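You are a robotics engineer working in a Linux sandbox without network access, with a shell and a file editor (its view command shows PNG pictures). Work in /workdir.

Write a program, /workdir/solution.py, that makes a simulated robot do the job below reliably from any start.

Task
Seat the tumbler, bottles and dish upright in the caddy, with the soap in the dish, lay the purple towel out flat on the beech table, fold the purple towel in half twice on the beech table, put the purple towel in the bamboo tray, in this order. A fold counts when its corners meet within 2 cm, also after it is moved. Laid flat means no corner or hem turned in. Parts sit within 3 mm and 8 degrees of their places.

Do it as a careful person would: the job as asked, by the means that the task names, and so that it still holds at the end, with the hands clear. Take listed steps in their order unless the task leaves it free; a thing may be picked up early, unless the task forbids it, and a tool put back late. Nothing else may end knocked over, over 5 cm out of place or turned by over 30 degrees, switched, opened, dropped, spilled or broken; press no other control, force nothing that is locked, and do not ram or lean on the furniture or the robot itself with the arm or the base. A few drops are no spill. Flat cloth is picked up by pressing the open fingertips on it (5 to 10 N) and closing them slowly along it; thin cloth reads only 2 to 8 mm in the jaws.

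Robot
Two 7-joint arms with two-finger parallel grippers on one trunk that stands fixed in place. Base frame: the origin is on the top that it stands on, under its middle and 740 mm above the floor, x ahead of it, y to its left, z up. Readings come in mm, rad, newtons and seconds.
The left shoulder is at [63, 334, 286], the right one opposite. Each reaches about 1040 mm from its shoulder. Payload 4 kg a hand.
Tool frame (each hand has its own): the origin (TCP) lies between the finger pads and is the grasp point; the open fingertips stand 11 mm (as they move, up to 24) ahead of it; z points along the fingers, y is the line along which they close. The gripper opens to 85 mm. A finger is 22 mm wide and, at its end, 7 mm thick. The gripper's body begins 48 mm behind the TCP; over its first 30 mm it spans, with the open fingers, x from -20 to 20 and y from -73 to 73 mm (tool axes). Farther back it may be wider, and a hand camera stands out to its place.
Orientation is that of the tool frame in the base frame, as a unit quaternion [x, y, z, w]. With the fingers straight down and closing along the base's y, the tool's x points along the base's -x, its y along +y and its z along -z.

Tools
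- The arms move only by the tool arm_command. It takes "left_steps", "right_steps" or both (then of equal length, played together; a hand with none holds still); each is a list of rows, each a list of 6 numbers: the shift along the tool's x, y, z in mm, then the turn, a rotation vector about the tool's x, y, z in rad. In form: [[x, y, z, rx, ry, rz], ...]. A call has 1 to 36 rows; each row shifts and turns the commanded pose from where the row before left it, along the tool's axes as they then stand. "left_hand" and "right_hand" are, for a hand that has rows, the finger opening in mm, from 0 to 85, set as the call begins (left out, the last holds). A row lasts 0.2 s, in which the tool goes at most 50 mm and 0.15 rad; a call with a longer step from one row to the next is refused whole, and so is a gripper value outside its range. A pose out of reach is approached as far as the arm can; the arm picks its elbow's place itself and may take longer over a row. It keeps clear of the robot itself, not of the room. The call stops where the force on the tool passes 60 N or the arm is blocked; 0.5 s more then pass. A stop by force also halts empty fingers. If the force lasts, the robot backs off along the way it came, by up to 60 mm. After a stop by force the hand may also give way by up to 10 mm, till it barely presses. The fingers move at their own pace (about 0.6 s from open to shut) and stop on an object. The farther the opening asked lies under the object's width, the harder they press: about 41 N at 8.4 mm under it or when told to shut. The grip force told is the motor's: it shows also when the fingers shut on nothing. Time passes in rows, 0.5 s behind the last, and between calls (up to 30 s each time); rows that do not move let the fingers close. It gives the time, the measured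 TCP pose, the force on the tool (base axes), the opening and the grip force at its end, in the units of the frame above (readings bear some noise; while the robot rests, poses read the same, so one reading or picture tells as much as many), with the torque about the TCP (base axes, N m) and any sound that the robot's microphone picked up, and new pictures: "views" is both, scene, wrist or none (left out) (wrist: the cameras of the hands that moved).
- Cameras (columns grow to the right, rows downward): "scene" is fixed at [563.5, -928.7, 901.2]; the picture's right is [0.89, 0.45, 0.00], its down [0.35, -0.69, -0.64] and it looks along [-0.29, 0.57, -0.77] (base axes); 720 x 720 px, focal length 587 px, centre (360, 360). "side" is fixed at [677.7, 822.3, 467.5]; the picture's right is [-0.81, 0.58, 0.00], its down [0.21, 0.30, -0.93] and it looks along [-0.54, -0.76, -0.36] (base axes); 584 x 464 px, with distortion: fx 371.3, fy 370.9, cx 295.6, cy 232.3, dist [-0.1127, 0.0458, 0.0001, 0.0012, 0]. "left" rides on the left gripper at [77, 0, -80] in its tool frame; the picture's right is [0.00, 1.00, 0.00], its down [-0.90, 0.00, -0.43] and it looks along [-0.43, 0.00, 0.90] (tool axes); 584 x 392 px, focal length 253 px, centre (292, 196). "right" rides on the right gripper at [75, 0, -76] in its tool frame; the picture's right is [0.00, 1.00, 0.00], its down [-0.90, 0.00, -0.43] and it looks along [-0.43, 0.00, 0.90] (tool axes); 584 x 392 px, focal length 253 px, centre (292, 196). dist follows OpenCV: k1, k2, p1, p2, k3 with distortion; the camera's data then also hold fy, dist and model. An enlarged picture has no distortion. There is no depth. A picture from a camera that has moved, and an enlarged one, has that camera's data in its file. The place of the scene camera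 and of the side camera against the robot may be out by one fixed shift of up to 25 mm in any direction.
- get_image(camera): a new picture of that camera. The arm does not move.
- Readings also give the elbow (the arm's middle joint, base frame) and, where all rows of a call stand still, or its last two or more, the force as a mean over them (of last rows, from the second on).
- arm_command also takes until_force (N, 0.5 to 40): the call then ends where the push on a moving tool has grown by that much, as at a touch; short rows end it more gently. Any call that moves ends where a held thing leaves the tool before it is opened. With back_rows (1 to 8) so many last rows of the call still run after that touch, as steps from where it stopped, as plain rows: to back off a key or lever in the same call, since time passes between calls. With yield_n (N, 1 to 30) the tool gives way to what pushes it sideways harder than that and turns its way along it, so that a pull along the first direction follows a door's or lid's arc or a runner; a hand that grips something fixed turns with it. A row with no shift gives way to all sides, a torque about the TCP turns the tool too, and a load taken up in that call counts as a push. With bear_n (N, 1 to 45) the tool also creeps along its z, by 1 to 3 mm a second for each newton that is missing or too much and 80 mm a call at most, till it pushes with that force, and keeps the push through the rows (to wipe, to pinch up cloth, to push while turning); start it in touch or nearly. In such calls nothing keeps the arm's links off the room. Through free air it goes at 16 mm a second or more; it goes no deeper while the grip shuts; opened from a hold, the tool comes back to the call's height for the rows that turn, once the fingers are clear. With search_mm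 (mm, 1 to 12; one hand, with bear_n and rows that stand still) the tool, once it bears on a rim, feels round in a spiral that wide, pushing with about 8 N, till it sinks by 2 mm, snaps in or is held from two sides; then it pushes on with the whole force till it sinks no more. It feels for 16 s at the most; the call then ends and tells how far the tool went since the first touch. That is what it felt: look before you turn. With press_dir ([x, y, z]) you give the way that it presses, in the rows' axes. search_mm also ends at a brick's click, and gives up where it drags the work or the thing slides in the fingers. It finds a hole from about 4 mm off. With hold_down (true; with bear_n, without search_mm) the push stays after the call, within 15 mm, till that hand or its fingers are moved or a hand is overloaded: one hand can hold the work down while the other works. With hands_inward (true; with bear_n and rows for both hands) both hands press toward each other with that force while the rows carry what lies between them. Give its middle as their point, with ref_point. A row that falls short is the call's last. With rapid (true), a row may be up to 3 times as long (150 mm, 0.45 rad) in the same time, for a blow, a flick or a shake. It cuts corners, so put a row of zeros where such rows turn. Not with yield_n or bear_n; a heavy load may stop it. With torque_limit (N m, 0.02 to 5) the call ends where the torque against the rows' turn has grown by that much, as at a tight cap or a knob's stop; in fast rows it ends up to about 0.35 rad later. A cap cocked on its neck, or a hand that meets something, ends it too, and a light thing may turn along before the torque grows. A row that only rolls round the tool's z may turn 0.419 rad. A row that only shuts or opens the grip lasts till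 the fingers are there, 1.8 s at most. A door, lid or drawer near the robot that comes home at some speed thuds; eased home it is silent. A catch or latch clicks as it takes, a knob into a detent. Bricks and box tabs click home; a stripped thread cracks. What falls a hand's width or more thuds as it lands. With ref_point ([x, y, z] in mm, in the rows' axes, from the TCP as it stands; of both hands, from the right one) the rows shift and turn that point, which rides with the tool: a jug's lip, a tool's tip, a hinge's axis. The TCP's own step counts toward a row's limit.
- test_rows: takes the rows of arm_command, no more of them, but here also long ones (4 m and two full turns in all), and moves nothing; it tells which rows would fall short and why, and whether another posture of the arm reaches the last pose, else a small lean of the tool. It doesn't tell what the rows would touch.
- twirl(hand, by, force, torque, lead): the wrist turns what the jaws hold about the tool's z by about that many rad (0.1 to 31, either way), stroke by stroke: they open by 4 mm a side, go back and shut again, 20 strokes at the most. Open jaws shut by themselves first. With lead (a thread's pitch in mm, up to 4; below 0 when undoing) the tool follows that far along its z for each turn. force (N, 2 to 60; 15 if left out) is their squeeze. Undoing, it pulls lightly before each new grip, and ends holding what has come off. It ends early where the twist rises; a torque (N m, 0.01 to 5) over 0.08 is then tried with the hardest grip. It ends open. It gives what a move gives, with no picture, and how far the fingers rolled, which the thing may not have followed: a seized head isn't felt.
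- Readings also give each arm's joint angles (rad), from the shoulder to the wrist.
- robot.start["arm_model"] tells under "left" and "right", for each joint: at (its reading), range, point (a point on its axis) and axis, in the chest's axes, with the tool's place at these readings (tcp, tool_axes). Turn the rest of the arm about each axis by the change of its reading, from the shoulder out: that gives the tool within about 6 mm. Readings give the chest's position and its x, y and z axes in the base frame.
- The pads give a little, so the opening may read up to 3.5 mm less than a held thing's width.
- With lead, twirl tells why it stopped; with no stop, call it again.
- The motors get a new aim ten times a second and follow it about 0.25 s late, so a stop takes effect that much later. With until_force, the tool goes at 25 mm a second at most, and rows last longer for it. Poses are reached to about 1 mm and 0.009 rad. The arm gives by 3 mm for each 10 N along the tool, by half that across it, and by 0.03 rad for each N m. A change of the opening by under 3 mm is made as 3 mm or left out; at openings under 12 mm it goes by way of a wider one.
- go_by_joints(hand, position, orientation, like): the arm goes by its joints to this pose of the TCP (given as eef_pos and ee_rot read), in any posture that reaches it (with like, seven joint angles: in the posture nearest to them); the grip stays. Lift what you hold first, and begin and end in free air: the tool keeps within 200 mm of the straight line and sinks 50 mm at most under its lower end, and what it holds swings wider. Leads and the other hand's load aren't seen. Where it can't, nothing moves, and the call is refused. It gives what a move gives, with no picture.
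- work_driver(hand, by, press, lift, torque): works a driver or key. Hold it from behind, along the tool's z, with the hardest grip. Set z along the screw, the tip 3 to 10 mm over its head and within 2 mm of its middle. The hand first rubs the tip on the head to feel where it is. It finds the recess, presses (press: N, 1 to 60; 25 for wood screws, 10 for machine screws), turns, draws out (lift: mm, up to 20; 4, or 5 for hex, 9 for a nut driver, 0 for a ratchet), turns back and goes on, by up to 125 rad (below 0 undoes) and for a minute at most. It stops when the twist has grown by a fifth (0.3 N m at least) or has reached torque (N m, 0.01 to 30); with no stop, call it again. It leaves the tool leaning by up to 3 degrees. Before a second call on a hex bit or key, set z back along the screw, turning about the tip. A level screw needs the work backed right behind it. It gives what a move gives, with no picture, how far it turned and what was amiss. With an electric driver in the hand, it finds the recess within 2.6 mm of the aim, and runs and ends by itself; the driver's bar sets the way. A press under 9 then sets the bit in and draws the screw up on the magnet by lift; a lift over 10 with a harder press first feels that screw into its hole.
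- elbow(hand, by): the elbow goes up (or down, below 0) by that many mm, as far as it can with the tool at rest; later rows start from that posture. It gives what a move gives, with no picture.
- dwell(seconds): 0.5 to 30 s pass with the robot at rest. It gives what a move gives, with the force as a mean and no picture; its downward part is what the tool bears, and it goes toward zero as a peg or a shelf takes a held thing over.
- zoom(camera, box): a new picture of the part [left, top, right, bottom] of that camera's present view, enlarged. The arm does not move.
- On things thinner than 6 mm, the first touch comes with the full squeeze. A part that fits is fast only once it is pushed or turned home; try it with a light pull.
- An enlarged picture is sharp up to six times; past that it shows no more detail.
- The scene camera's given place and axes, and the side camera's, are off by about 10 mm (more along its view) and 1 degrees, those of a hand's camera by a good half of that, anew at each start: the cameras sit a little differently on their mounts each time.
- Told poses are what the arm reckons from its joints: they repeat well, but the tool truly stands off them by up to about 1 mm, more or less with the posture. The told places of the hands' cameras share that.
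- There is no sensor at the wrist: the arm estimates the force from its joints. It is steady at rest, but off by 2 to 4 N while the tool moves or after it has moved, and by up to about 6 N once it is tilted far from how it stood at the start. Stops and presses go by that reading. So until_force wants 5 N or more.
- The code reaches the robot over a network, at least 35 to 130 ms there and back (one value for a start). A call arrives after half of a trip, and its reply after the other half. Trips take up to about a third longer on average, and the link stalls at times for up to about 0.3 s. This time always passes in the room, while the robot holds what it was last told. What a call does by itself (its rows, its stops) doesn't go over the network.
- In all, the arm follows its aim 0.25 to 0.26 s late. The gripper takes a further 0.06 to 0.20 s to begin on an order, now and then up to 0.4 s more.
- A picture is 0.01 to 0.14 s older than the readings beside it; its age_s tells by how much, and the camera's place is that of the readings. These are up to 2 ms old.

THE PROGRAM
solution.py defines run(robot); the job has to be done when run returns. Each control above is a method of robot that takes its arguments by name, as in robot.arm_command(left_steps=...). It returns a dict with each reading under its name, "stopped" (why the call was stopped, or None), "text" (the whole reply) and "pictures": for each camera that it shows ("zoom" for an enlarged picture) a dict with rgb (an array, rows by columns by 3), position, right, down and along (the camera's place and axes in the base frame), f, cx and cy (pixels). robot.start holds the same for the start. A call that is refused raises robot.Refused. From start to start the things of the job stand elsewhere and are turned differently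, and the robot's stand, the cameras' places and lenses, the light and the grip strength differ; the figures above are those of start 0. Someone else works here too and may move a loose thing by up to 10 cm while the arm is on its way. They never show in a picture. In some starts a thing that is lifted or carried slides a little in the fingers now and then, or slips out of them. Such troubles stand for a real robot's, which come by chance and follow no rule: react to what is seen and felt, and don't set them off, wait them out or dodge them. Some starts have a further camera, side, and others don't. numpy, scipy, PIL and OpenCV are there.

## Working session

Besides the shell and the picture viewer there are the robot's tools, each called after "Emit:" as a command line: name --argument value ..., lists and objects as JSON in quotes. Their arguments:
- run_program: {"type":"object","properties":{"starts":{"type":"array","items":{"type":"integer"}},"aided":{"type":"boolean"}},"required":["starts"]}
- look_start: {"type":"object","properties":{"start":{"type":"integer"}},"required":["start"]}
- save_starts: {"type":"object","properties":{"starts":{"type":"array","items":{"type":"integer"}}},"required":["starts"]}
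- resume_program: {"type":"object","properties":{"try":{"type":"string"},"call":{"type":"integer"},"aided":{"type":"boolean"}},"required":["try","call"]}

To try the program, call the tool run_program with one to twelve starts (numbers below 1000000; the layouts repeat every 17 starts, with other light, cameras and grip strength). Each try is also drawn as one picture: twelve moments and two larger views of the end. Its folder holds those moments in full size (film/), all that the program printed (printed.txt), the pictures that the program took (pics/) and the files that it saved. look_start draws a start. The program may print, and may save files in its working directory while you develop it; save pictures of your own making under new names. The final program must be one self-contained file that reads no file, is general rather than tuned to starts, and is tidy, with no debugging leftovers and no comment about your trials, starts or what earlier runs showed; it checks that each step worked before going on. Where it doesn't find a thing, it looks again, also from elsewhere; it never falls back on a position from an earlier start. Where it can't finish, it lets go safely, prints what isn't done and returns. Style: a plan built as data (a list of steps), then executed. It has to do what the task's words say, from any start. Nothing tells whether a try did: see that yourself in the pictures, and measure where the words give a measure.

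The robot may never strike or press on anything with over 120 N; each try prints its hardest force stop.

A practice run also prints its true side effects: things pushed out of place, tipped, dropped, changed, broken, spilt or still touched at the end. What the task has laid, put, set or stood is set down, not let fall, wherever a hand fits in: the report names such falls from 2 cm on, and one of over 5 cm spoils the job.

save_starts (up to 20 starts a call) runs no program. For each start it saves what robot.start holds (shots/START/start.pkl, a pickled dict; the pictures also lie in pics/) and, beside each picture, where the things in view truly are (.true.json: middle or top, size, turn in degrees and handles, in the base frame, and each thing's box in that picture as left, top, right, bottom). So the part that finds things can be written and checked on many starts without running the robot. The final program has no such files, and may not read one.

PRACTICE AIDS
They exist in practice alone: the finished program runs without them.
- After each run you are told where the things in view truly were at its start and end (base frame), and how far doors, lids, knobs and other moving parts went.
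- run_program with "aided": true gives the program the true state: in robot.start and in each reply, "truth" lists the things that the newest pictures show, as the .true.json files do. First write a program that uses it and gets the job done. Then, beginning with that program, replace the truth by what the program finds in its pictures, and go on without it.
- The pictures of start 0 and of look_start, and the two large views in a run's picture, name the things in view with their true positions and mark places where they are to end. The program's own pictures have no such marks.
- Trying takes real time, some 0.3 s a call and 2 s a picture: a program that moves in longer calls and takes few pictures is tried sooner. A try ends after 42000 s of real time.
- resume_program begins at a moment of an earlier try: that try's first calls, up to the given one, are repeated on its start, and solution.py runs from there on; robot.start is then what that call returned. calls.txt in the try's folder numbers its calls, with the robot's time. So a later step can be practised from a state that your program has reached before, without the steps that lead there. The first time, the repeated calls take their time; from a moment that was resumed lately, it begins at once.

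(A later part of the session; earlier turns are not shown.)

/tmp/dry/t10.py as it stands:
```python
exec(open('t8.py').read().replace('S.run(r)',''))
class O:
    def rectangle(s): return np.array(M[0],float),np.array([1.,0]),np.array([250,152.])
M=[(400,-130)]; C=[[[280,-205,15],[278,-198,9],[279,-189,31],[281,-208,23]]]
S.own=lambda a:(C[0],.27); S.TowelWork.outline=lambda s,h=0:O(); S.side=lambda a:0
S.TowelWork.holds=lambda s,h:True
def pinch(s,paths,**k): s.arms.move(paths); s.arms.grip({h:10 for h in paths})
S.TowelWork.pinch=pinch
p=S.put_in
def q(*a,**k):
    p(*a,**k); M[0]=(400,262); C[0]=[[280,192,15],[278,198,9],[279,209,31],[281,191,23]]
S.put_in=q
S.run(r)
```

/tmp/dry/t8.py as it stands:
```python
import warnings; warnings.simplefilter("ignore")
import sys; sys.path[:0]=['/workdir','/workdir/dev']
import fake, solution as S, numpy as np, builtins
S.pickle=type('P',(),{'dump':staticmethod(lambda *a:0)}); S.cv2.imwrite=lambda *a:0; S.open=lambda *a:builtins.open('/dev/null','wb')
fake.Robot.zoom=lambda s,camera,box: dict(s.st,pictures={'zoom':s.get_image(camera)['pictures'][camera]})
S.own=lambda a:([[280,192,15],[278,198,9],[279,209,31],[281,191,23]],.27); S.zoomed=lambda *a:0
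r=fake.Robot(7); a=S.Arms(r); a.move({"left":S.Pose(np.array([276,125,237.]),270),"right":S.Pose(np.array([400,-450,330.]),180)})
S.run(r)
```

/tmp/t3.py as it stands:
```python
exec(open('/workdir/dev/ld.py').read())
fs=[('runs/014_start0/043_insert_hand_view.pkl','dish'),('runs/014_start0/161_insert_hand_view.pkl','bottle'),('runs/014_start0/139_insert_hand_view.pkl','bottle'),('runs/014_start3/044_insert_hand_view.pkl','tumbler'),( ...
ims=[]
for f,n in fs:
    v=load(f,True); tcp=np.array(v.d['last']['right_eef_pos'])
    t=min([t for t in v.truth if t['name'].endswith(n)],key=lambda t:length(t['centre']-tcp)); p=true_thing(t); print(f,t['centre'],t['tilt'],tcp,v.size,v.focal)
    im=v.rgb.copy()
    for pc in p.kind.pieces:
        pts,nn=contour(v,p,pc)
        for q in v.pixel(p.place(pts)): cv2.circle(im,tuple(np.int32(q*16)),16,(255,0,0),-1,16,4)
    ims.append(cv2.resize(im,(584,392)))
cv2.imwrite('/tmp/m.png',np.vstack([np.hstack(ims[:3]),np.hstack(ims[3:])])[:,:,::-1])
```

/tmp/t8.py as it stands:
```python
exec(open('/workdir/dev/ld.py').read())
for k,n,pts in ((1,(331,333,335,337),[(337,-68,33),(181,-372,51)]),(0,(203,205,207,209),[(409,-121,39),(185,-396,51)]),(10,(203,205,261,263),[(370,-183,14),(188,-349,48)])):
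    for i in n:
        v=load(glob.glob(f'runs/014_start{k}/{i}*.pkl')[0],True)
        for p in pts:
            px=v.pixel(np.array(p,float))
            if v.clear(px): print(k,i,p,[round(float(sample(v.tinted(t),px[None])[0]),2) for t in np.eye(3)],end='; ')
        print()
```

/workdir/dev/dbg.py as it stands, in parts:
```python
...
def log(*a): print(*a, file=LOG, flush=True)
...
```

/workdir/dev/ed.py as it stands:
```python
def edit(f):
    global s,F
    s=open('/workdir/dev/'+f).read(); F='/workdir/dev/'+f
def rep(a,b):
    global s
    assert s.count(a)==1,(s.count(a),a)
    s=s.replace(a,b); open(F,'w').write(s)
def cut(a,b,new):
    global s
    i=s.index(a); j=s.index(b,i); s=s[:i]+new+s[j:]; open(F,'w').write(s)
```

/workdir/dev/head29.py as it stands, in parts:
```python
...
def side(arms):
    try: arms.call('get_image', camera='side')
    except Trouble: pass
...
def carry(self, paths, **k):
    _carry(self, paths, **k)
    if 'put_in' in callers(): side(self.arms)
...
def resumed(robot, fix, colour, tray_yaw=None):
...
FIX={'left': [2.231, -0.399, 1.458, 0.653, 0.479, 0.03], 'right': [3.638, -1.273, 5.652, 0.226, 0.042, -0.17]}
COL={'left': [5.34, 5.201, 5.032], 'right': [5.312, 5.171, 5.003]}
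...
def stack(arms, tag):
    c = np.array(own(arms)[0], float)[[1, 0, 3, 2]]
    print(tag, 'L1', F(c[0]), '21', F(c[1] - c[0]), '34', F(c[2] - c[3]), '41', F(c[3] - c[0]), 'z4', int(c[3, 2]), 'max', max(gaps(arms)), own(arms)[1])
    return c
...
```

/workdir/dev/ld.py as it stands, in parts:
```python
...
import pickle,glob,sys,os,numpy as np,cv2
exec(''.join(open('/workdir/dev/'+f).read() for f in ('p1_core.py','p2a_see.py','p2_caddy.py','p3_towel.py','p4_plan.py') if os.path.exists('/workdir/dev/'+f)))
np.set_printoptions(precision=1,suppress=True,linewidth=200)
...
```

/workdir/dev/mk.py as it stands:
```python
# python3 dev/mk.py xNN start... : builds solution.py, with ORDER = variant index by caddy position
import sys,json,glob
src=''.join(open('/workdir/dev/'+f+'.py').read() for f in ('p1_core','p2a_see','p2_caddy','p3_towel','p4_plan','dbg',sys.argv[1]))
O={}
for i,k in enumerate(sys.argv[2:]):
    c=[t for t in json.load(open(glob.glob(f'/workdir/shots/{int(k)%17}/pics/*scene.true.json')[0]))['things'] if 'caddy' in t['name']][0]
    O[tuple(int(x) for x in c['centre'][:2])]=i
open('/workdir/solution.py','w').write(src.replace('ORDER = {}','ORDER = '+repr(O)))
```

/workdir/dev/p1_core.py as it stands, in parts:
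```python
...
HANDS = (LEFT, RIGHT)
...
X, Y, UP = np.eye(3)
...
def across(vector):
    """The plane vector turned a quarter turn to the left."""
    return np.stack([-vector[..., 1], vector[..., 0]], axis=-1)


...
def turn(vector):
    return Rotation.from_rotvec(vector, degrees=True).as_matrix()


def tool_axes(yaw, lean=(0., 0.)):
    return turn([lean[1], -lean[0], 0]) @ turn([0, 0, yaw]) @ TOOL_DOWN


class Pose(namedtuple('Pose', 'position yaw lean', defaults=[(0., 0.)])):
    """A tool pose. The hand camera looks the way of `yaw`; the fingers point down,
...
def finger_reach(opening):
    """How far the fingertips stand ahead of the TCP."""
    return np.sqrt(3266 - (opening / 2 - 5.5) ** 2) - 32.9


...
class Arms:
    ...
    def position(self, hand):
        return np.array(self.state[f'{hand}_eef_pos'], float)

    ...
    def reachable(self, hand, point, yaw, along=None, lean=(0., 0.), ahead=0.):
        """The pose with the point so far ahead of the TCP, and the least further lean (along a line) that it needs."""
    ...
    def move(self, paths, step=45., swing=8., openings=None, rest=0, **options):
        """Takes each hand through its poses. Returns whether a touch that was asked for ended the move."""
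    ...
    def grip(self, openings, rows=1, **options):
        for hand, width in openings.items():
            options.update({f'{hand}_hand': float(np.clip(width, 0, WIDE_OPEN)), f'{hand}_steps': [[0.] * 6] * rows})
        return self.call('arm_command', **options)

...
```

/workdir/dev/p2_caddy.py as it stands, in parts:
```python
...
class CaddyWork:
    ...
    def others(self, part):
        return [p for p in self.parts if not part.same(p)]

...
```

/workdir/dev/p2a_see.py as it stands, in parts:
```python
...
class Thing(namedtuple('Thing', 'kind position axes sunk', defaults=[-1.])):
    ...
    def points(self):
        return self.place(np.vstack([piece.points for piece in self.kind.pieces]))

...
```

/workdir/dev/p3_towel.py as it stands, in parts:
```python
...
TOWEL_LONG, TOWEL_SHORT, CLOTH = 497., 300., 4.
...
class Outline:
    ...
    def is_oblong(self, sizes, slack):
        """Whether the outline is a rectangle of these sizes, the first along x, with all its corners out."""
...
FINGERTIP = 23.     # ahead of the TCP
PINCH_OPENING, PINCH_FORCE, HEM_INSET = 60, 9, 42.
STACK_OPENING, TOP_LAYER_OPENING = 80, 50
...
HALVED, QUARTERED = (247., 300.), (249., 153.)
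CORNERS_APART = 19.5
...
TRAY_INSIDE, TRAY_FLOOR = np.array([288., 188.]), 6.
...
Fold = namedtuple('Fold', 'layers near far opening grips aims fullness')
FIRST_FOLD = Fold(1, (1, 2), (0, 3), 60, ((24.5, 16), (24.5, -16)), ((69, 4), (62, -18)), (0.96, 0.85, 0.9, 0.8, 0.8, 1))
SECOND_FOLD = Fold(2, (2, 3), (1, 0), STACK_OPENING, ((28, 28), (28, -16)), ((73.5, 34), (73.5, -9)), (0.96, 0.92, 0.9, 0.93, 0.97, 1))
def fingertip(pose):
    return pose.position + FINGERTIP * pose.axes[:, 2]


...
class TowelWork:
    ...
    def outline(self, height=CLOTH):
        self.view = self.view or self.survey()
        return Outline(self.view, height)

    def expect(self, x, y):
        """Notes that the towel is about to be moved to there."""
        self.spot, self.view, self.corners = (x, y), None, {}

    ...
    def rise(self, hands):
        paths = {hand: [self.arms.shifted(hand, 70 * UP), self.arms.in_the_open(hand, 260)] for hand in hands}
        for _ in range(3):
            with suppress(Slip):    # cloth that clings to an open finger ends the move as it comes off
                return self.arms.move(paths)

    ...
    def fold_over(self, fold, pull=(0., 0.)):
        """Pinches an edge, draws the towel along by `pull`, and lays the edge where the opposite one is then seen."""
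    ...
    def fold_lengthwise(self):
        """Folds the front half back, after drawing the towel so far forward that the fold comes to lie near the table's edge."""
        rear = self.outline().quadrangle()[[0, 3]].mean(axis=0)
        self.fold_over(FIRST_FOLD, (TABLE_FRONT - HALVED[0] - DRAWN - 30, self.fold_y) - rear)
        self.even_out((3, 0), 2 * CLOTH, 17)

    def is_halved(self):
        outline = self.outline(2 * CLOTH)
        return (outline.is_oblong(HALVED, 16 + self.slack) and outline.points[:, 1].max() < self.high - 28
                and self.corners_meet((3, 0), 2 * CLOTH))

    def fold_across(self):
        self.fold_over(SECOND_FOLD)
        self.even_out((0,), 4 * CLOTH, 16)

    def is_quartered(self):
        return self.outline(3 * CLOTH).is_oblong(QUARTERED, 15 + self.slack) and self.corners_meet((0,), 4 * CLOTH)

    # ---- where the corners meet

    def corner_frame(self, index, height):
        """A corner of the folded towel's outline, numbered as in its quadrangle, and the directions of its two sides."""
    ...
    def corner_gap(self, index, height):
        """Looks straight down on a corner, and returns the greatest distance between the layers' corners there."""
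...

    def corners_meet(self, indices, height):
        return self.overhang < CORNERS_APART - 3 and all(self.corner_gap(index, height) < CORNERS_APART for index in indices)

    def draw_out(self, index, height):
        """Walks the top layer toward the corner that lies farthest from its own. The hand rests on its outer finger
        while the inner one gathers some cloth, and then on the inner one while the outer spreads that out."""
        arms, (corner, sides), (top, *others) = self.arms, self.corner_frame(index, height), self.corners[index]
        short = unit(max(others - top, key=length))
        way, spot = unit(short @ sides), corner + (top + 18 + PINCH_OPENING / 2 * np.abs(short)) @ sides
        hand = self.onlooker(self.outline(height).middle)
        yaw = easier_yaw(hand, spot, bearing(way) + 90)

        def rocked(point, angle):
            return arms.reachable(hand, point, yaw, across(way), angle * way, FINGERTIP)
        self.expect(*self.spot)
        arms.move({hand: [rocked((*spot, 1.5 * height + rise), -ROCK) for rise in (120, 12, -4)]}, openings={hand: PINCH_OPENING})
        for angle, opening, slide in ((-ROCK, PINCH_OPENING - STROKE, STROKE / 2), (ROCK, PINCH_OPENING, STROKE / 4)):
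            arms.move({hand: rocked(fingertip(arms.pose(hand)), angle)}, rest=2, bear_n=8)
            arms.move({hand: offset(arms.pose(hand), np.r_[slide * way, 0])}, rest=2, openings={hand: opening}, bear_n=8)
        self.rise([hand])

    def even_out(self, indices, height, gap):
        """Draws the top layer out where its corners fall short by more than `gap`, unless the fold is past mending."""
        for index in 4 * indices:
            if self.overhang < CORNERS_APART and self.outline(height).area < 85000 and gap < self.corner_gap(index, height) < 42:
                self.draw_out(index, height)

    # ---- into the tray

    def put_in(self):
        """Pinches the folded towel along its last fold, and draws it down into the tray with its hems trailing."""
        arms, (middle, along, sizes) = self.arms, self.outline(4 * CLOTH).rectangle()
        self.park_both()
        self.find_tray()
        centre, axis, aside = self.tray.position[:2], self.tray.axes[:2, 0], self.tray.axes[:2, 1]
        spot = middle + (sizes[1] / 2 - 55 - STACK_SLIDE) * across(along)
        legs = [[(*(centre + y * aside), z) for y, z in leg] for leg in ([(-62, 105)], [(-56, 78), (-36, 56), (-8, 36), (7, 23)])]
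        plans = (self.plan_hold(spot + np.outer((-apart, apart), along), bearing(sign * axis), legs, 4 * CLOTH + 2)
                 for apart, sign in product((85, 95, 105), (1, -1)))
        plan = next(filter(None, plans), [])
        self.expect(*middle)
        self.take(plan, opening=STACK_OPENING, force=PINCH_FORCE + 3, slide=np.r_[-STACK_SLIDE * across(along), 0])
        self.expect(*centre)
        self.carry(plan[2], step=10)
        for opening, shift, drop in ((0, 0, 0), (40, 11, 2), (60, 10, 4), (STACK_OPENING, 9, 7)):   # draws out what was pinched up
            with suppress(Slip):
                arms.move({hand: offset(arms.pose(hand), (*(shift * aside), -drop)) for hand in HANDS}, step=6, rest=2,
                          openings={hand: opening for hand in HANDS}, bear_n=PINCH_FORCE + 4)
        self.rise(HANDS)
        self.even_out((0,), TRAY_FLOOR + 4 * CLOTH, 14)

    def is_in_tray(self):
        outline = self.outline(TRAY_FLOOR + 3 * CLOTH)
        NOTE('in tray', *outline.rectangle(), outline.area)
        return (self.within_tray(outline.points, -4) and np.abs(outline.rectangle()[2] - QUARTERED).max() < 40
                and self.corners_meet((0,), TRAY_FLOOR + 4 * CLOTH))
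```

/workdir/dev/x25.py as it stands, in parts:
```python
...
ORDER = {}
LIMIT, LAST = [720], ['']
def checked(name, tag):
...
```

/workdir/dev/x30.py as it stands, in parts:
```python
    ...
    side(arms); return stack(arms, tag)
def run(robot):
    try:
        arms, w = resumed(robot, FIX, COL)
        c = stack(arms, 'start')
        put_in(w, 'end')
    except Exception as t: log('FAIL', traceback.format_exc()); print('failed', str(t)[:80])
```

```bash
cd /workdir; grep -E "put_in" runs/035_start24/log.txt | cut -c1-170 | tail -15; cat > /tmp/sv.py <<'E'
import cv2,numpy as np,sys
ims=[]
for f in sys.argv[1:]:
    im=cv2.imread(f); b,g,r=[np.log(im[...,i].astype(float)+8) for i in range(3)]
    m=(r+b-2*g>0.3)&(b>r-0.05); m=cv2.morphologyEx(m.astype(np.uint8),cv2.MORPH_OPEN,np.ones((3,3)))
    n,l,st,c=cv2.connectedComponentsWithStats(m); cx,cy=c[1+st[1:,4].argmax()].astype(int)
    c=im[max(cy-75,0):cy+65,max(cx-100,0):cx+100]; ims.append(cv2.resize(c,(500,350),interpolation=cv2.INTER_CUBIC))
cv2.imwrite('/tmp/v.png',np.hstack(ims))
E
python3 /tmp/sv.py runs/035_start24/0*side.png
```

```text
007_put_in_take t293 L[482, 196, 117]w18.8F2 R[313, 196, 117]w20.8F3 ([[276,153,40],[275,157,36],[273,158,72],[276,145,49]],0.14)  
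009_put_in t296 L[484, 263, 48]w18.8F4 R[318, 268, 52]w20.8F9 ([[278,205,15],[276,209,9],[274,226,28],[275,205,23]],0.18)  
010_put_in_side PIC side
011_put_in t297 L[484, 263, 57]w18.8F1 R[316, 267, 56]w20.8F1 ([[277,207,15],[276,211,9],[273,226,28],[275,207,23]],0.17)  
012_put_in t299 L[484, 253, 60]w18.4F2 R[317, 258, 63]w20.4F1 ([[277,221,15],[277,226,9],[273,235,27],[275,219,21]],0.17)  
013_put_in t301 L[484, 247, 57]w15.2F3 R[318, 251, 61]w20.0F2 ([[277,229,15],[276,234,9],[273,238,26],[275,227,21]],0.15)  
014_put_in t302 L[485, 247, 51]w15.2F6 R[319, 252, 55]w20.0F5 ([[277,229,16],[276,234,9],[273,239,28],[275,228,22]],0.16)  
015_put_in_side PIC side
016_put_in t303 L[485, 249, 49]w15.2F8 R[319, 256, 52]w20.0F6 ([[277,229,16],[276,234,9],[275,240,29],[275,227,22]],0.16)  
017_put_in t306 L[486, 266, 49]w22.8F6 R[319, 274, 53]w26.0F5 ([[276,223,15],[275,230,9],[276,234,36],[275,220,21]],0.18)  
018_put_in t307 L[485, 273, 43]w40.0F5 R[319, 280, 43]w40.4F5 ([[274,224,14],[274,232,9],[274,233,27],[274,221,22]],0.19)  
019_put_in t309 L[486, 282, 35]w61.2F10 R[319, 290, 36]w61.2F11 ([[275,224,13],[275,232,8],[275,234,28],[275,221,23]],0.21)  
020_put_in t311 L[486, 290, 28]w82.0F9 R[319, 299, 28]w82.0F12 ([[275,222,13],[275,230,8],[275,232,27],[275,219,23]],0.22)  
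021_put_in t312 L[486, 292, 93]w80.0F0 R[319, 298, 90]w80.0F4 ([[273,220,15],[273,228,9],[271,231,29],[273,216,23]],0.23)  
022_put_in_side PIC side
```

View /tmp/v.png

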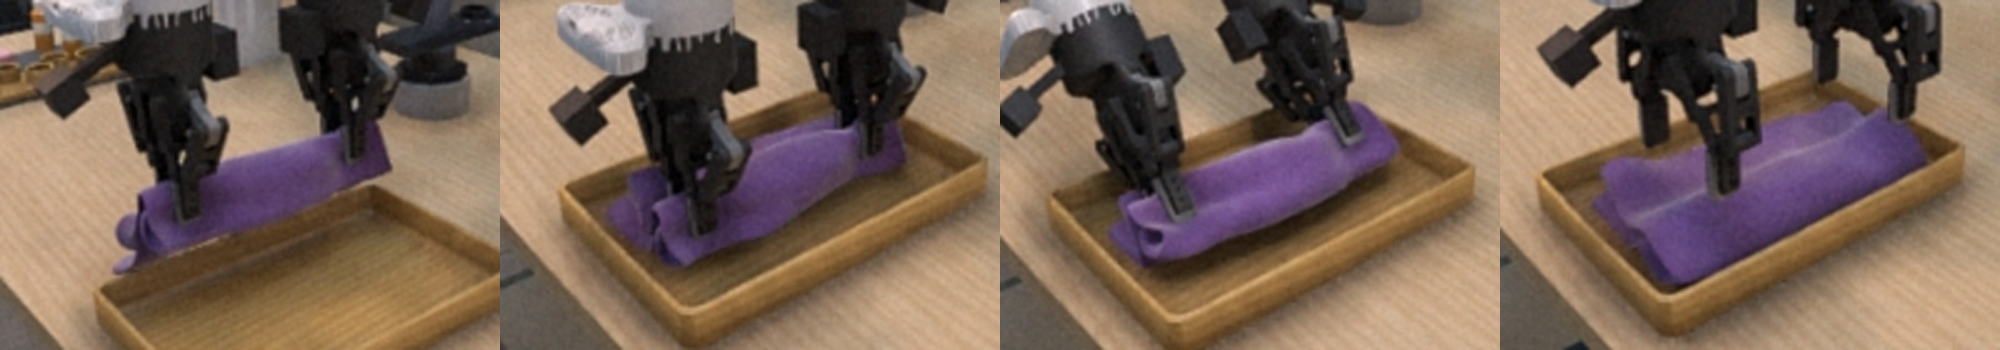

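```bash
cd /workdir; cp dev/p3_towel.py dev/old/p3_x27.py; python3 - <<'E'
exec(open('/workdir/dev/ed.py').read()); edit('p3_towel.py')
rep("""        self.even_out((3, 0), 2 * CLOTH, 17)
""","")
rep("""        self.fold_over(SECOND_FOLD)
        self.even_out((0,), 4 * CLOTH, 16)
""","""        self.fold_over(SECOND_FOLD)
        for _ in range(3):
            if not (self.lies_quartered() and CORNERS_APART - 1 < self.corner_gap(0, 4 * CLOTH) < 40):
                break
            self.draw_out(0, 4 * CLOTH)

    def lies_quartered(self):
        return self.overhang < CORNERS_APART - 3 and self.outline(3 * CLOTH).is_oblong(QUARTERED, 17 + self.slack)
""")
rep("""        return self.outline(3 * CLOTH).is_oblong(QUARTERED, 15 + self.slack) and self.corners_meet((0,), 4 * CLOTH)
""","""        return self.lies_quartered() and self.corner_gap(0, 4 * CLOTH) < CORNERS_APART
""")
cut("    def even_out(self","    # ---- into the tray","")
cut("    def corners_meet(self","    def draw_out(","")
rep("""        return (outline.is_oblong(HALVED, 16 + self.slack) and outline.points[:, 1].max() < self.high - 28
                and self.corners_meet((3, 0), 2 * CLOTH))
""","""        return (outline.is_oblong(HALVED, 16 + self.slack) and outline.points[:, 1].max() < self.high - 28
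                and self.overhang < CORNERS_APART - 1 and all(self.corner_gap(index, 2 * CLOTH) < CORNERS_APART for index in (3, 0)))
""")
rep("""                and self.corners_meet((0,), TRAY_FLOOR + 4 * CLOTH))""","""                and self.overhang < CORNERS_APART - 3 and self.corner_gap(0, TRAY_FLOOR + 4 * CLOTH) < CORNERS_APART)""")
rep("[(-56, 78), (-36, 56), (-8, 36), (7, 23)]","[(-56, 78), (-38, 56), (-14, 38), (-4, 31)]")
cut("        for opening, shift, drop in ((0, 0, 0), (40","    def is_in_tray",'''        self.smooth_out(aside)

    def smooth_out(self, aside):
        """Tips the ridge that the hands hold over toward the hems, which slides the top layer out over the others.
        One finger then pins the hems, and the other draws the ridge out toward the fold."""
        arms, poses = self.arms, self.arms.poses()

        def tipped(hand, point, angle, shift, rise):
            return arms.reachable(hand, point + (*(shift * aside), rise), poses[hand].yaw, across(aside),
                                  poses[hand].lean + angle * aside, FINGERTIP)
        self.carry({hand: [tipped(hand, fingertip(pose), *station) for station in ((25, -9, 7), (50, -20, 8), (50, -20, 0))]
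                    for hand, pose in poses.items()}, swing=5)
        arms.grip({hand: 0 for hand in HANDS}, rows=3, bear_n=PINCH_FORCE)
        for opening, shift, drop in ((26, 0, 6), (40, 8, 2), (60, 10, 4), (STACK_OPENING, 9, 7)):
            with suppress(Slip):
                arms.move({hand: tipped(hand, fingertip(arms.pose(hand)), 0, shift, -drop) for hand in HANDS}, step=6, swing=5,
                          rest=2, openings={hand: opening for hand in HANDS}, bear_n=PINCH_FORCE + 3)
        self.rise(HANDS)

''')
rep("((69, 4), (62, -18))","((69, 2), (62, -19))")
h=open('/workdir/dev/head29.py').read()
open('/workdir/dev/x31.py','w').write(h+'''
def run(robot):
    try:
        arms, w = resumed(robot, FIX, COL)
        c = stack(arms, 'start'); w.expect(*(c[0, :2] + (120, 70)))
        w.put_in(); stack(arms, 'T'); side(arms); print(w.is_in_tray(), w.corner_gap(0, 22), w.outline(18).rectangle())
    except Exception as t: log('FAIL', traceback.format_exc()); print('failed', str(t)[:80])
''')
E
python3 dev/mk.py x31; cd /tmp/dry; sed -i '/^p=S.put_in/,/^S.put_in=q/d' t10.py; echo 'S.TowelWork.find_tray=lambda s:0' > /tmp/dry/ins; sed -i '/^S.TowelWork.pinch=pinch/r /tmp/dry/ins' t10.py; python3 t10.py 2>&1 | tail -20 | cut -c1-100; grep -E "smooth|rise" log.txt | cut -c1-100
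```

```text
start L1 (278,-198) 21 (2,-7) 34 (2,-19) 41 (1,9) z4 31 max 19 0.27
T L1 (278,-198) 21 (2,-7) 34 (2,-19) 41 (1,9) z4 31 max 19 0.27
failed 'O' object has no attribute 'area'
008_put_in_smooth_out t9 L[483, 216, 46]w10.0F0 R[316, 219, 46]w10.0F0 ([[280,-205,15],[278,-198,9],
009_put_in_smooth_out t10 L[483, 216, 46]w5.0F0 R[316, 219, 46]w5.0F0 ([[280,-205,15],[278,-198,9],[
010_put_in_smooth_out t11 L[483, 234, 48]w26.0F0 R[316, 236, 48]w26.0F0 ([[280,-205,15],[278,-198,9]
011_put_in_smooth_out t12 L[483, 242, 46]w40.0F0 R[316, 244, 46]w40.0F0 ([[280,-205,15],[278,-198,9]
012_put_in_smooth_out t13 L[483, 252, 42]w60.0F0 R[316, 254, 42]w60.0F0 ([[280,-205,15],[278,-198,9]
013_put_in_smooth_out t14 L[484, 261, 35]w80.0F0 R[317, 263, 35]w80.0F0 ([[280,-205,15],[278,-198,9]
014_smooth_out_rise t15 L[484, 321, 260]w80.0F0 R[317, 203, 260]w80.0F0 ([[280,-205,15],[278,-198,9]
```

Emit:
resume_program --try "023_start24" --call 121 --aided true

```text
start 24: the program ran to its end; ended at 327 s after 32 calls; force stops 0; side effects: none; picture: runs/036_start24/film.png
truly, at the start (base frame, mm): bamboo caddy middle [370.0, -411.0, 22.0], turned 90.0 degrees; teal tumbler middle [185.0, -505.0, 47.0], turned 109.0 degrees; travel bottle middle [266.0, -497.0, 47.0], turned -24.0 degrees; travel bottle middle [285.0, -561.0, 47.0], turned -46.0 degrees; travel bottle middle [456.0, -633.0, 15.0], turned -1.0 degrees; china soap dish middle [509.0, -516.0, 15.0], turned 104.0 degrees; pink guest soap middle [386.0, -509.0, 20.0], turned 103.0 degrees; purple towel middle [302.0, -131.0, 22.0], its own corners [[408.0, -120.0, 3.0], [247.0, -200.0, 3.0], [180.0, -143.0, 14.0], [431.0, -62.0, 5.0]], 25% lying open; beech table top [180.0,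 -105.0, 0.0], turned 90.0 degrees; towel tray top [400.0, 258.0, 6.0], turned 89.0 degrees; boot dryer key middle [-136.0, -840.0, 190.0], slid to -0.0 (shut 0.0, open 4.0); bamboo tray middle [400.0, 258.0, 18.0], turned 89.0 degrees; grey parts board middle [370.0, -475.0, 3.0], turned 90.0 degrees
truly, at the end (base frame, mm): bamboo caddy middle [370.0, -411.0, 22.0], turned 90.0 degrees; teal tumbler middle [185.0, -505.0, 47.0], turned 109.0 degrees; travel bottle middle [266.0, -497.0, 47.0], turned -24.0 degrees; travel bottle middle [285.0, -561.0, 47.0], turned -46.0 degrees; travel bottle middle [456.0, -633.0, 15.0], turned -1.0 degrees; china soap dish middle [509.0, -516.0, 15.0], turned 104.0 degrees; pink guest soap middle [386.0, -509.0, 20.0], turned 103.0 degrees; purple towel middle [395.0, 235.0, 21.0], its own corners [[273.0, 179.0, 15.0], [272.0, 186.0, 9.0], [269.0, 191.0, 29.0], [273.0, 173.0, 22.0]], 24% lying open; beech table top [180.0, -105.0, 0.0], turned 90.0 degrees; towel tray top [400.0, 258.0, 6.0], turned 89.0 degrees; bamboo tray middle [400.0, 258.0, 18.0], turned 89.0 degrees; grey parts board middle [370.0, -475.0, 3.0], turned 90.0 degrees
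truly, parts that move: boot dryer key slides from 0 (shut) to 4 (open) mm: -0 at the start, -0 to -0 on the way, -0 at the end
start L1 (294,-187) 21 (-2,-7) 34 (0,-19) 41 (-1,12) z4 26 max 19 0.27
T L1 (272,186) 21 (1,-7) 34 (4,-18) 41 (-3,5) z4 29 max 18 0.24
False 21.67868999732225 (array([396.6, 233.3]), array([ 1. , -0.1]), array([255.1, 156. ]))
```

```bash
cd /workdir; grep -E "smooth|rise|put_in t|spread" runs/036_start24/log.txt | cut -c1-170; python3 /tmp/sv.py runs/036_start24/0*side.png
```

```text
014_put_in t305 L[484, 253, 54]w18.8F2 R[317, 257, 55]w17.6F4 ([[278,200,16],[277,202,9],[276,214,29],[276,196,23]],0.17)  
016_put_in_smooth_out t308 L[483, 215, 49]w15.6F7 R[318, 221, 51]w16.8F7 ([[278,201,15],[277,203,9],[274,208,29],[276,196,22]],0.15)  
017_smooth_out_side PIC side
018_put_in_smooth_out t310 L[483, 216, 48]w15.6F10 R[318, 222, 49]w16.8F9 ([[278,201,15],[277,203,9],[275,208,29],[276,196,22]],0.15)  
019_put_in_smooth_out t313 L[484, 236, 48]w26.0F6 R[317, 243, 46]w26.8F8 ([[273,185,15],[273,193,9],[272,197,34],[274,178,22]],0.19)  
020_put_in_smooth_out t314 L[485, 242, 42]w40.4F6 R[316, 249, 40]w40.8F10 ([[273,184,16],[272,191,9],[272,197,31],[274,177,24]],0.21)  
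021_put_in_smooth_out t316 L[485, 252, 36]w58.4F11 R[317, 259, 35]w60.0F12 ([[273,184,16],[273,191,9],[272,198,30],[274,178,24]],0.22)  
022_put_in_smooth_out t317 L[486, 260, 28]w82.4F11 R[317, 268, 29]w82.0F11 ([[273,183,16],[272,190,9],[271,197,29],[274,177,24]],0.24)  
023_smooth_out_rise t318 L[485, 269, 115]w80.4F1 R[317, 258, 112]w80.0F3 ([[273,179,15],[272,186,9],[269,191,29],[273,173,22]],0.24) STOP stopped in row 3 (right hand): t
024_smooth_out_rise t320 L[485, 320, 260]w80.4F1 R[317, 208, 261]w80.0F2 ([[273,179,15],[272,186,9],[269,191,29],[273,173,22]],0.24)  
   # spread [ 3.  21.8] [[2.5, 21.0], [10.0, 2.0], [10.5, 1.5]]
```

View /tmp/v.png

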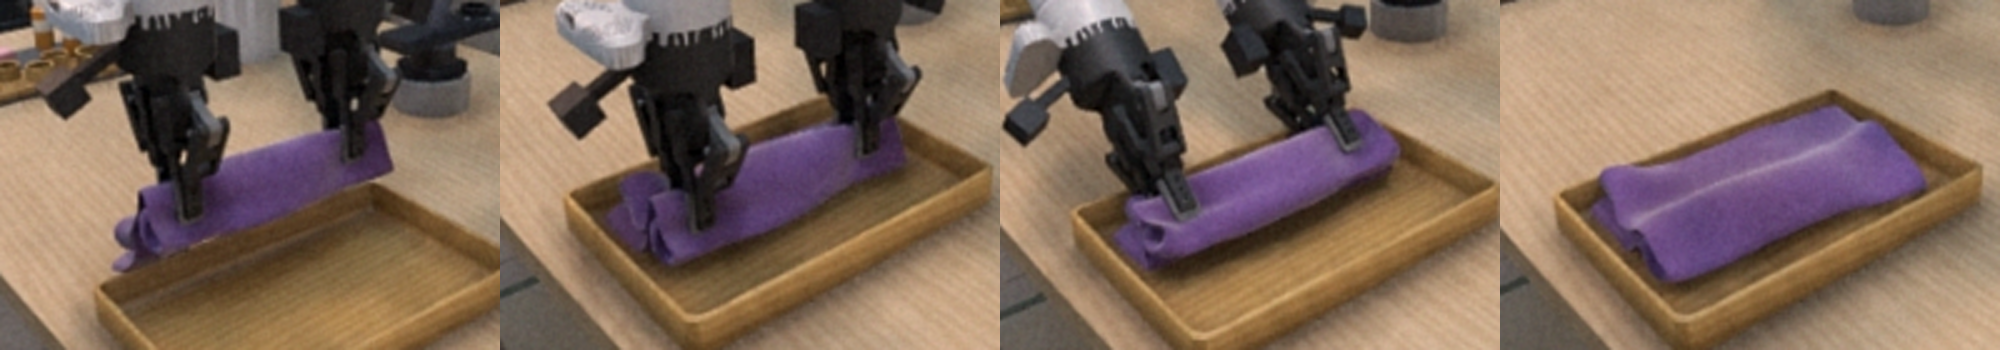

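```bash
cd /workdir; python3 - <<'E'
exec(open('/workdir/dev/ed.py').read()); edit('p3_towel.py')
cut("    def smooth_out(self","    def is_in_tray",'''    def smooth_out(self, aside):
        """Tips the ridge that the hands hold over toward the hems, which slides the top layer out over the others.
        The finger on that side then pins the hems, and the other draws the ridge out toward the fold."""
        arms, poses = self.arms, self.arms.poses()

        def pin(angle, opening):
            """From the TCP to the tip of the finger that pins."""
            tipping = turn(np.r_[-angle * across(aside), 0])
            return tipping @ np.r_[-(opening / 2 + 3.5) * aside, -finger_reach(opening)]

        def tipped(before, after, shift):
            return {hand: Pose(arms.position(hand) + pin(*before) - pin(*after) + shift, pose.yaw, pose.lean + after[0] * aside)
                    for hand, pose in poses.items()}
        self.carry(tipped((0, 18), (25, 18), (*(-8 * aside), 4)), swing=5)
        self.carry(tipped((25, 18), (50, 18), (*(-8 * aside), -8)), swing=5)
        arms.grip({hand: 0 for hand in HANDS}, rows=3, bear_n=PINCH_FORCE + 3)
        stages = (50, 18), (50, 36), (50, 54), (25, 54), (0, 54), (0, STACK_OPENING)
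        for before, after in zip(stages, stages[1:]):
            with suppress(Slip):
                arms.move(tipped(before, after, -2 * UP), step=6, swing=5, rest=1,
                          openings={hand: after[1] for hand in HANDS}, bear_n=PINCH_FORCE + 3)
        self.rise(HANDS)

''')
E
python3 dev/mk.py x31; cd /tmp/dry;  python3 t10.py 2>&1 | tail -20 | cut -c1-100; grep -E "smooth|rise" log.txt | cut -c1-90; python3 - <<'E'
import sys; sys.path[:0]=['/workdir']
import numpy as np, solution as S
aside=np.array([0,1.]); print(S.turn(np.r_[-50*S.across(aside),0])@[0,0,-1], S.tool_axes(180,50*aside)[:,2])
E
```

```text
start L1 (278,-198) 21 (2,-7) 34 (2,-19) 41 (1,9) z4 31 max 19 0.27
T L1 (278,-198) 21 (2,-7) 34 (2,-19) 41 (1,9) z4 31 max 19 0.27
failed 'O' object has no attribute 'area'
008_put_in_smooth_out t9 L[483, 234, 61]w10.0F0 R[316, 237, 61]w10.0F0 ([[280,-205,15],[27
009_put_in_smooth_out t10 L[483, 215, 51]w10.0F0 R[316, 218, 51]w10.0F0 ([[280,-205,15],[2
010_put_in_smooth_out t11 L[483, 215, 51]w5.0F0 R[316, 218, 51]w5.0F0 ([[280,-205,15],[278
011_put_in_smooth_out t12 L[483, 221, 55]w36.0F0 R[316, 224, 55]w36.0F0 ([[280,-205,15],[2
012_put_in_smooth_out t13 L[483, 229, 58]w54.0F0 R[316, 232, 58]w54.0F0 ([[280,-205,15],[2
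013_put_in_smooth_out t14 L[483, 244, 51]w54.0F0 R[316, 247, 51]w54.0F0 ([[280,-205,15],[2
014_put_in_smooth_out t15 L[483, 256, 38]w54.0F0 R[316, 258, 38]w54.0F0 ([[280,-205,15],[2
015_put_in_smooth_out t16 L[484, 269, 29]w80.0F0 R[317, 271, 29]w80.0F0 ([[280,-205,15],[2
016_smooth_out_rise t17 L[484, 329, 260]w80.0F0 R[317, 211, 260]w80.0F0 ([[280,-205,15],[2
[ 0.   0.8 -0.6] [ 0.   0.8 -0.6]
```

Emit:
resume_program --try "023_start24" --call 121 --aided true

```text
start 24: the program ran to its end; ended at 330 s after 35 calls; force stops 0; side effects: none; picture: runs/037_start24/film.png
truly, at the start (base frame, mm): bamboo caddy middle [370.0, -411.0, 22.0], turned 90.0 degrees; teal tumbler middle [185.0, -505.0, 47.0], turned 109.0 degrees; travel bottle middle [266.0, -497.0, 47.0], turned -24.0 degrees; travel bottle middle [285.0, -561.0, 47.0], turned -46.0 degrees; travel bottle middle [456.0, -633.0, 15.0], turned -1.0 degrees; china soap dish middle [509.0, -516.0, 15.0], turned 104.0 degrees; pink guest soap middle [386.0, -509.0, 20.0], turned 103.0 degrees; purple towel middle [302.0, -131.0, 22.0], its own corners [[408.0, -120.0, 3.0], [247.0, -200.0, 3.0], [180.0, -143.0, 14.0], [431.0, -62.0, 5.0]], 25% lying open; beech table top [180.0, -105.0, 0.0], turned 90.0 degrees; towel tray top [400.0, 258.0, 6.0], turned 89.0 degrees; boot dryer key middle [-136.0, -840.0, 190.0], slid to -0.0 (shut 0.0, open 4.0); bamboo tray middle [400.0, 258.0, 18.0], turned 89.0 degrees; grey parts board middle [370.0, -475.0, 3.0], turned 90.0 degrees
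truly, at the end (base frame, mm): bamboo caddy middle [370.0, -411.0, 22.0], turned 90.0 degrees; teal tumbler middle [185.0, -505.0, 47.0], turned 109.0 degrees; travel bottle middle [266.0, -497.0, 47.0], turned -24.0 degrees; travel bottle middle [285.0, -561.0, 47.0], turned -46.0 degrees; travel bottle middle [456.0, -633.0, 15.0], turned -1.0 degrees; china soap dish middle [509.0, -516.0, 15.0], turned 104.0 degrees; pink guest soap middle [386.0, -509.0, 20.0], turned 103.0 degrees; purple towel middle [399.0, 277.0, 20.0], its own corners [[279.0, 218.0, 15.0], [278.0, 222.0, 9.0], [276.0, 223.0, 28.0], [280.0, 212.0, 22.0]], 24% lying open; beech table top [180.0, -105.0, 0.0], turned 90.0 degrees; towel tray top [400.0, 258.0, 6.0], turned 89.0 degrees; bamboo tray middle [400.0, 258.0, 18.0], turned 89.0 degrees; grey parts board middle [370.0, -475.0, 3.0], turned 90.0 degrees
truly, parts that move: boot dryer key slides from 0 (shut) to 4 (open) mm: -0 at the start, -0 to -0 on the way, -0 at the end
start L1 (294,-187) 21 (-2,-7) 34 (0,-19) 41 (-1,12) z4 26 max 19 0.27
T L1 (278,222) 21 (1,-4) 34 (4,-11) 41 (-2,1) z4 28 max 12 0.24
True 14.534441853748634 (array([400.5, 277.3]), array([ 1., -0.]), array([252.5, 146.4]))
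```

```bash
cd /workdir; grep -E "smooth|rise|put_in t|spread" runs/037_start24/log.txt | grep -v PIC | cut -c1-150; python3 /tmp/sv.py $(ls runs/037_start24/0*side.png | tail -2)
```

```text
014_put_in t304 L[485, 253, 54]w19.2F3 R[318, 257, 55]w17.2F4 ([[280,199,16],[279,202,9],[276,215,27],[278,195,22]],0.18)  
016_put_in_smooth_out t306 L[484, 234, 61]w18.4F5 R[317, 237, 62]w16.8F5 ([[279,198,15],[279,202,9],[275,210,26],[278,194,22]],0.17)  
018_put_in_smooth_out t308 L[483, 214, 52]w17.2F6 R[318, 218, 53]w16.8F4 ([[281,195,15],[279,199,9],[278,205,27],[280,191,21]],0.16)  
020_put_in_smooth_out t310 L[483, 219, 49]w17.2F8 R[319, 224, 50]w16.8F8 ([[281,199,15],[280,202,9],[278,208,27],[280,194,21]],0.16)  
021_put_in_smooth_out t311 L[486, 227, 52]w36.4F5 R[316, 232, 52]w36.4F6 ([[279,199,16],[278,202,9],[277,208,28],[279,195,23]],0.2)  
022_put_in_smooth_out t312 L[486, 237, 52]w55.2F9 R[316, 243, 53]w55.6F4 ([[278,205,15],[277,208,9],[275,215,29],[278,201,24]],0.24)  
023_put_in_smooth_out t314 L[486, 256, 41]w55.6F5 R[317, 260, 40]w56.0F5 ([[278,215,16],[277,217,9],[275,224,30],[278,210,24]],0.24)  
024_put_in_smooth_out t316 L[487, 272, 36]w57.6F16 R[318, 278, 36]w57.6F15 ([[279,220,17],[278,223,9],[276,233,31],[280,216,25]],0.24)  
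025_put_in_smooth_out t318 L[487, 281, 26]w83.6F10 R[319, 287, 22]w85.2F11 ([[280,225,15],[278,229,9],[277,235,29],[281,220,24]],0.24)  
026_smooth_out_rise t320 L[486, 294, 123]w80.0F1 R[318, 274, 118]w79.2F1 ([[279,218,15],[278,222,9],[276,223,28],[280,212,22]],0.24) STOP stopped in r
027_smooth_out_rise t322 L[487, 341, 260]w80.0F2 R[319, 227, 260]w79.2F2 ([[279,218,15],[278,222,9],[276,223,28],[280,212,22]],0.24)  
   # spread [ 2.1 13.1] [[2.0, 13.5], [7.5, 1.0], [8.5, 0.5]]
```

View /tmp/v.png

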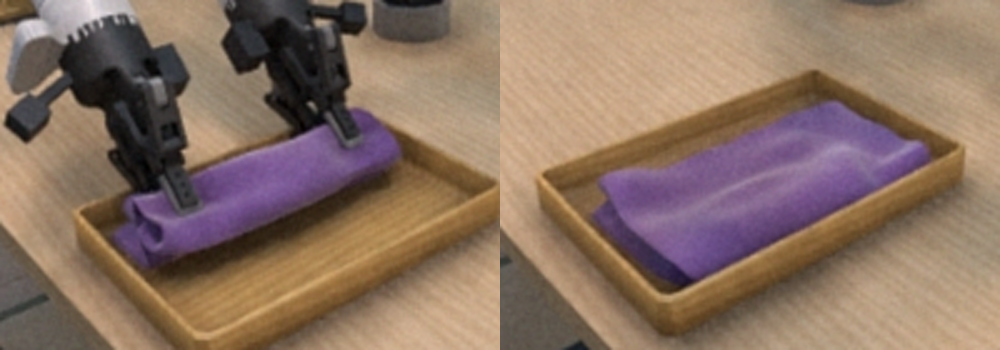

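```bash
cd /workdir; python3 - <<'E'
exec(open('/workdir/dev/ed.py').read()); edit('p3_towel.py')
rep("""        self.carry(tipped((0, 18), (25, 18), (*(-8 * aside), 4)), swing=5)
        self.carry(tipped((25, 18), (50, 18), (*(-8 * aside), -8)), swing=5)
""","""        self.carry(tipped((0, 18), (25, 18), (*(-13 * aside), 4)), swing=5)
        self.carry(tipped((25, 18), (50, 18), (*(-12 * aside), -10)), swing=5)
""")
rep("arms.move(tipped(before, after, -2 * UP),","arms.move(tipped(before, after, (*-aside, -2)),")
E
sed -i 's/LIMIT, LAST = \[720\]/LIMIT, LAST = [760]/' dev/x25.py; python3 dev/mk.py x25; cd /tmp/dry; cat t3.py | head -60; timeout 500 python3 t3.py 1 3 11 2>&1 | tail -20 | cut -c1-200
```

```text
import warnings; warnings.simplefilter("ignore")
import sys; sys.path[:0]=['/workdir','/workdir/dev']
import fake,solution as S,numpy as np,pickle,builtins
S.pickle=type('P',(),{'dump':staticmethod(lambda *a:0)}); S.cv2.imwrite=lambda *a:0; S.open=lambda *a:builtins.open('/dev/null','wb')
def true_thing(t):
    k=S.KINDS[t['name'].split()[-1]]; R=S.turn((0,0,t['yaw']+90))
    if t['tilt']==90: R=R@S.turn((0,90,0))
    return S.Thing(k,np.array(t['centre'])-k.size[2]/2*R[:,2],R)
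S.align=lambda v,m:np.zeros(6); S.Arms.is_calibrated=lambda s:True
def fit(thing,views,doubt=None,*a,**k):
    if doubt is S.SEAT_DOUBT: return thing,.9*any(thing.same(p) for p in CW[0].parts)
    return thing,.9
S.fit=fit; S.layer_corners=lambda v,c,*a:np.array([c,c+3]); S.scene=S.side=lambda a:None; S.LIMIT[0]=1e9
CW=[]; ci=S.CaddyWork.__init__
def init(s,a): ci(s,a); CW[:]=[s]
S.CaddyWork.__init__=init
class R(fake.Robot):
    def zoom(s,camera,box): r=s.get_image(camera); r['pictures']={'zoom':r['pictures'][camera]}; return r
    def arm_command(s,**k):
        r=super().arm_command(**k)
        if not S.SHOW_TOWEL[0]:
            r['right_grip_force']=s.st['right_grip_force']=20
            if 'right_hand' in k and len(k['right_steps'])==1: r['right_opening']=s.st['right_opening']=k['right_hand']+4
        return r
    size=(1,1)
W=S.TowelWork
def after(name,f):
    g=getattr(W,name)
    def h(w,*a): g(w,*a); f(w)
    setattr(W,name,h)
def put(size,mid,turn=0): r.size,r.mid,r.turn=size,mid,turn
after('mark_out',lambda w:put((380,300),(380,w.flat_y)))
after('spread',lambda w:put((497,297),(312,w.flat_y)))
after('fold_lengthwise',lambda w:put((250,297),(420,w.fold_y)))
after('fold_across',lambda w:put((250,150),(420,w.fold_y-50)))
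after('put_in',lambda w:put((250,150),w.tray.position[:2],S.bearing(w.tray.axes[:,0])))
for k in map(int,sys.argv[1:]):
    r=R(k); th=[true_thing(t) for t in r.start['truth'] if t['name'].split()[-1] in S.KINDS]; t=[x for x in r.start['truth'] if x['name']=='towel tray'][0]
    S.find_parts=lambda *v:th[1:]; S.find_rims=lambda kind,*k:(th[0],.9) if kind is S.CADDY else (S.Thing(S.TRAY,np.r_[t['top'][:2],0],S.turn((0,0,t['yaw']+90))),1)
    print('==',k); S.COUNT[0]=0; S.run(r); print(S.COUNT[0],'calls')
== 1
caddy done at 88
drape FOLD1 False [180, 263]; FOLD1 True [180, 263] 4.2 4.2; FOLD2 False 263; FOLD2 True 263 4.2; TRAY True 263 4.2; The job is done.
t 178
260 calls
== 3
caddy done at 96
drape FOLD1 False [180, 264]; FOLD1 True [180, 264] 4.2 4.2; FOLD2 False 264; FOLD2 True 264 4.2; TRAY True 264 4.2; The job is done.
t 186
271 calls
== 11
caddy done at 106
drape FOLD1 False [180, 263]; FOLD1 True [180, 263] 4.2 4.2; FOLD2 False 263; FOLD2 True 263 4.2; TRAY True 263 4.2; The job is done.
t 196
284 calls
```

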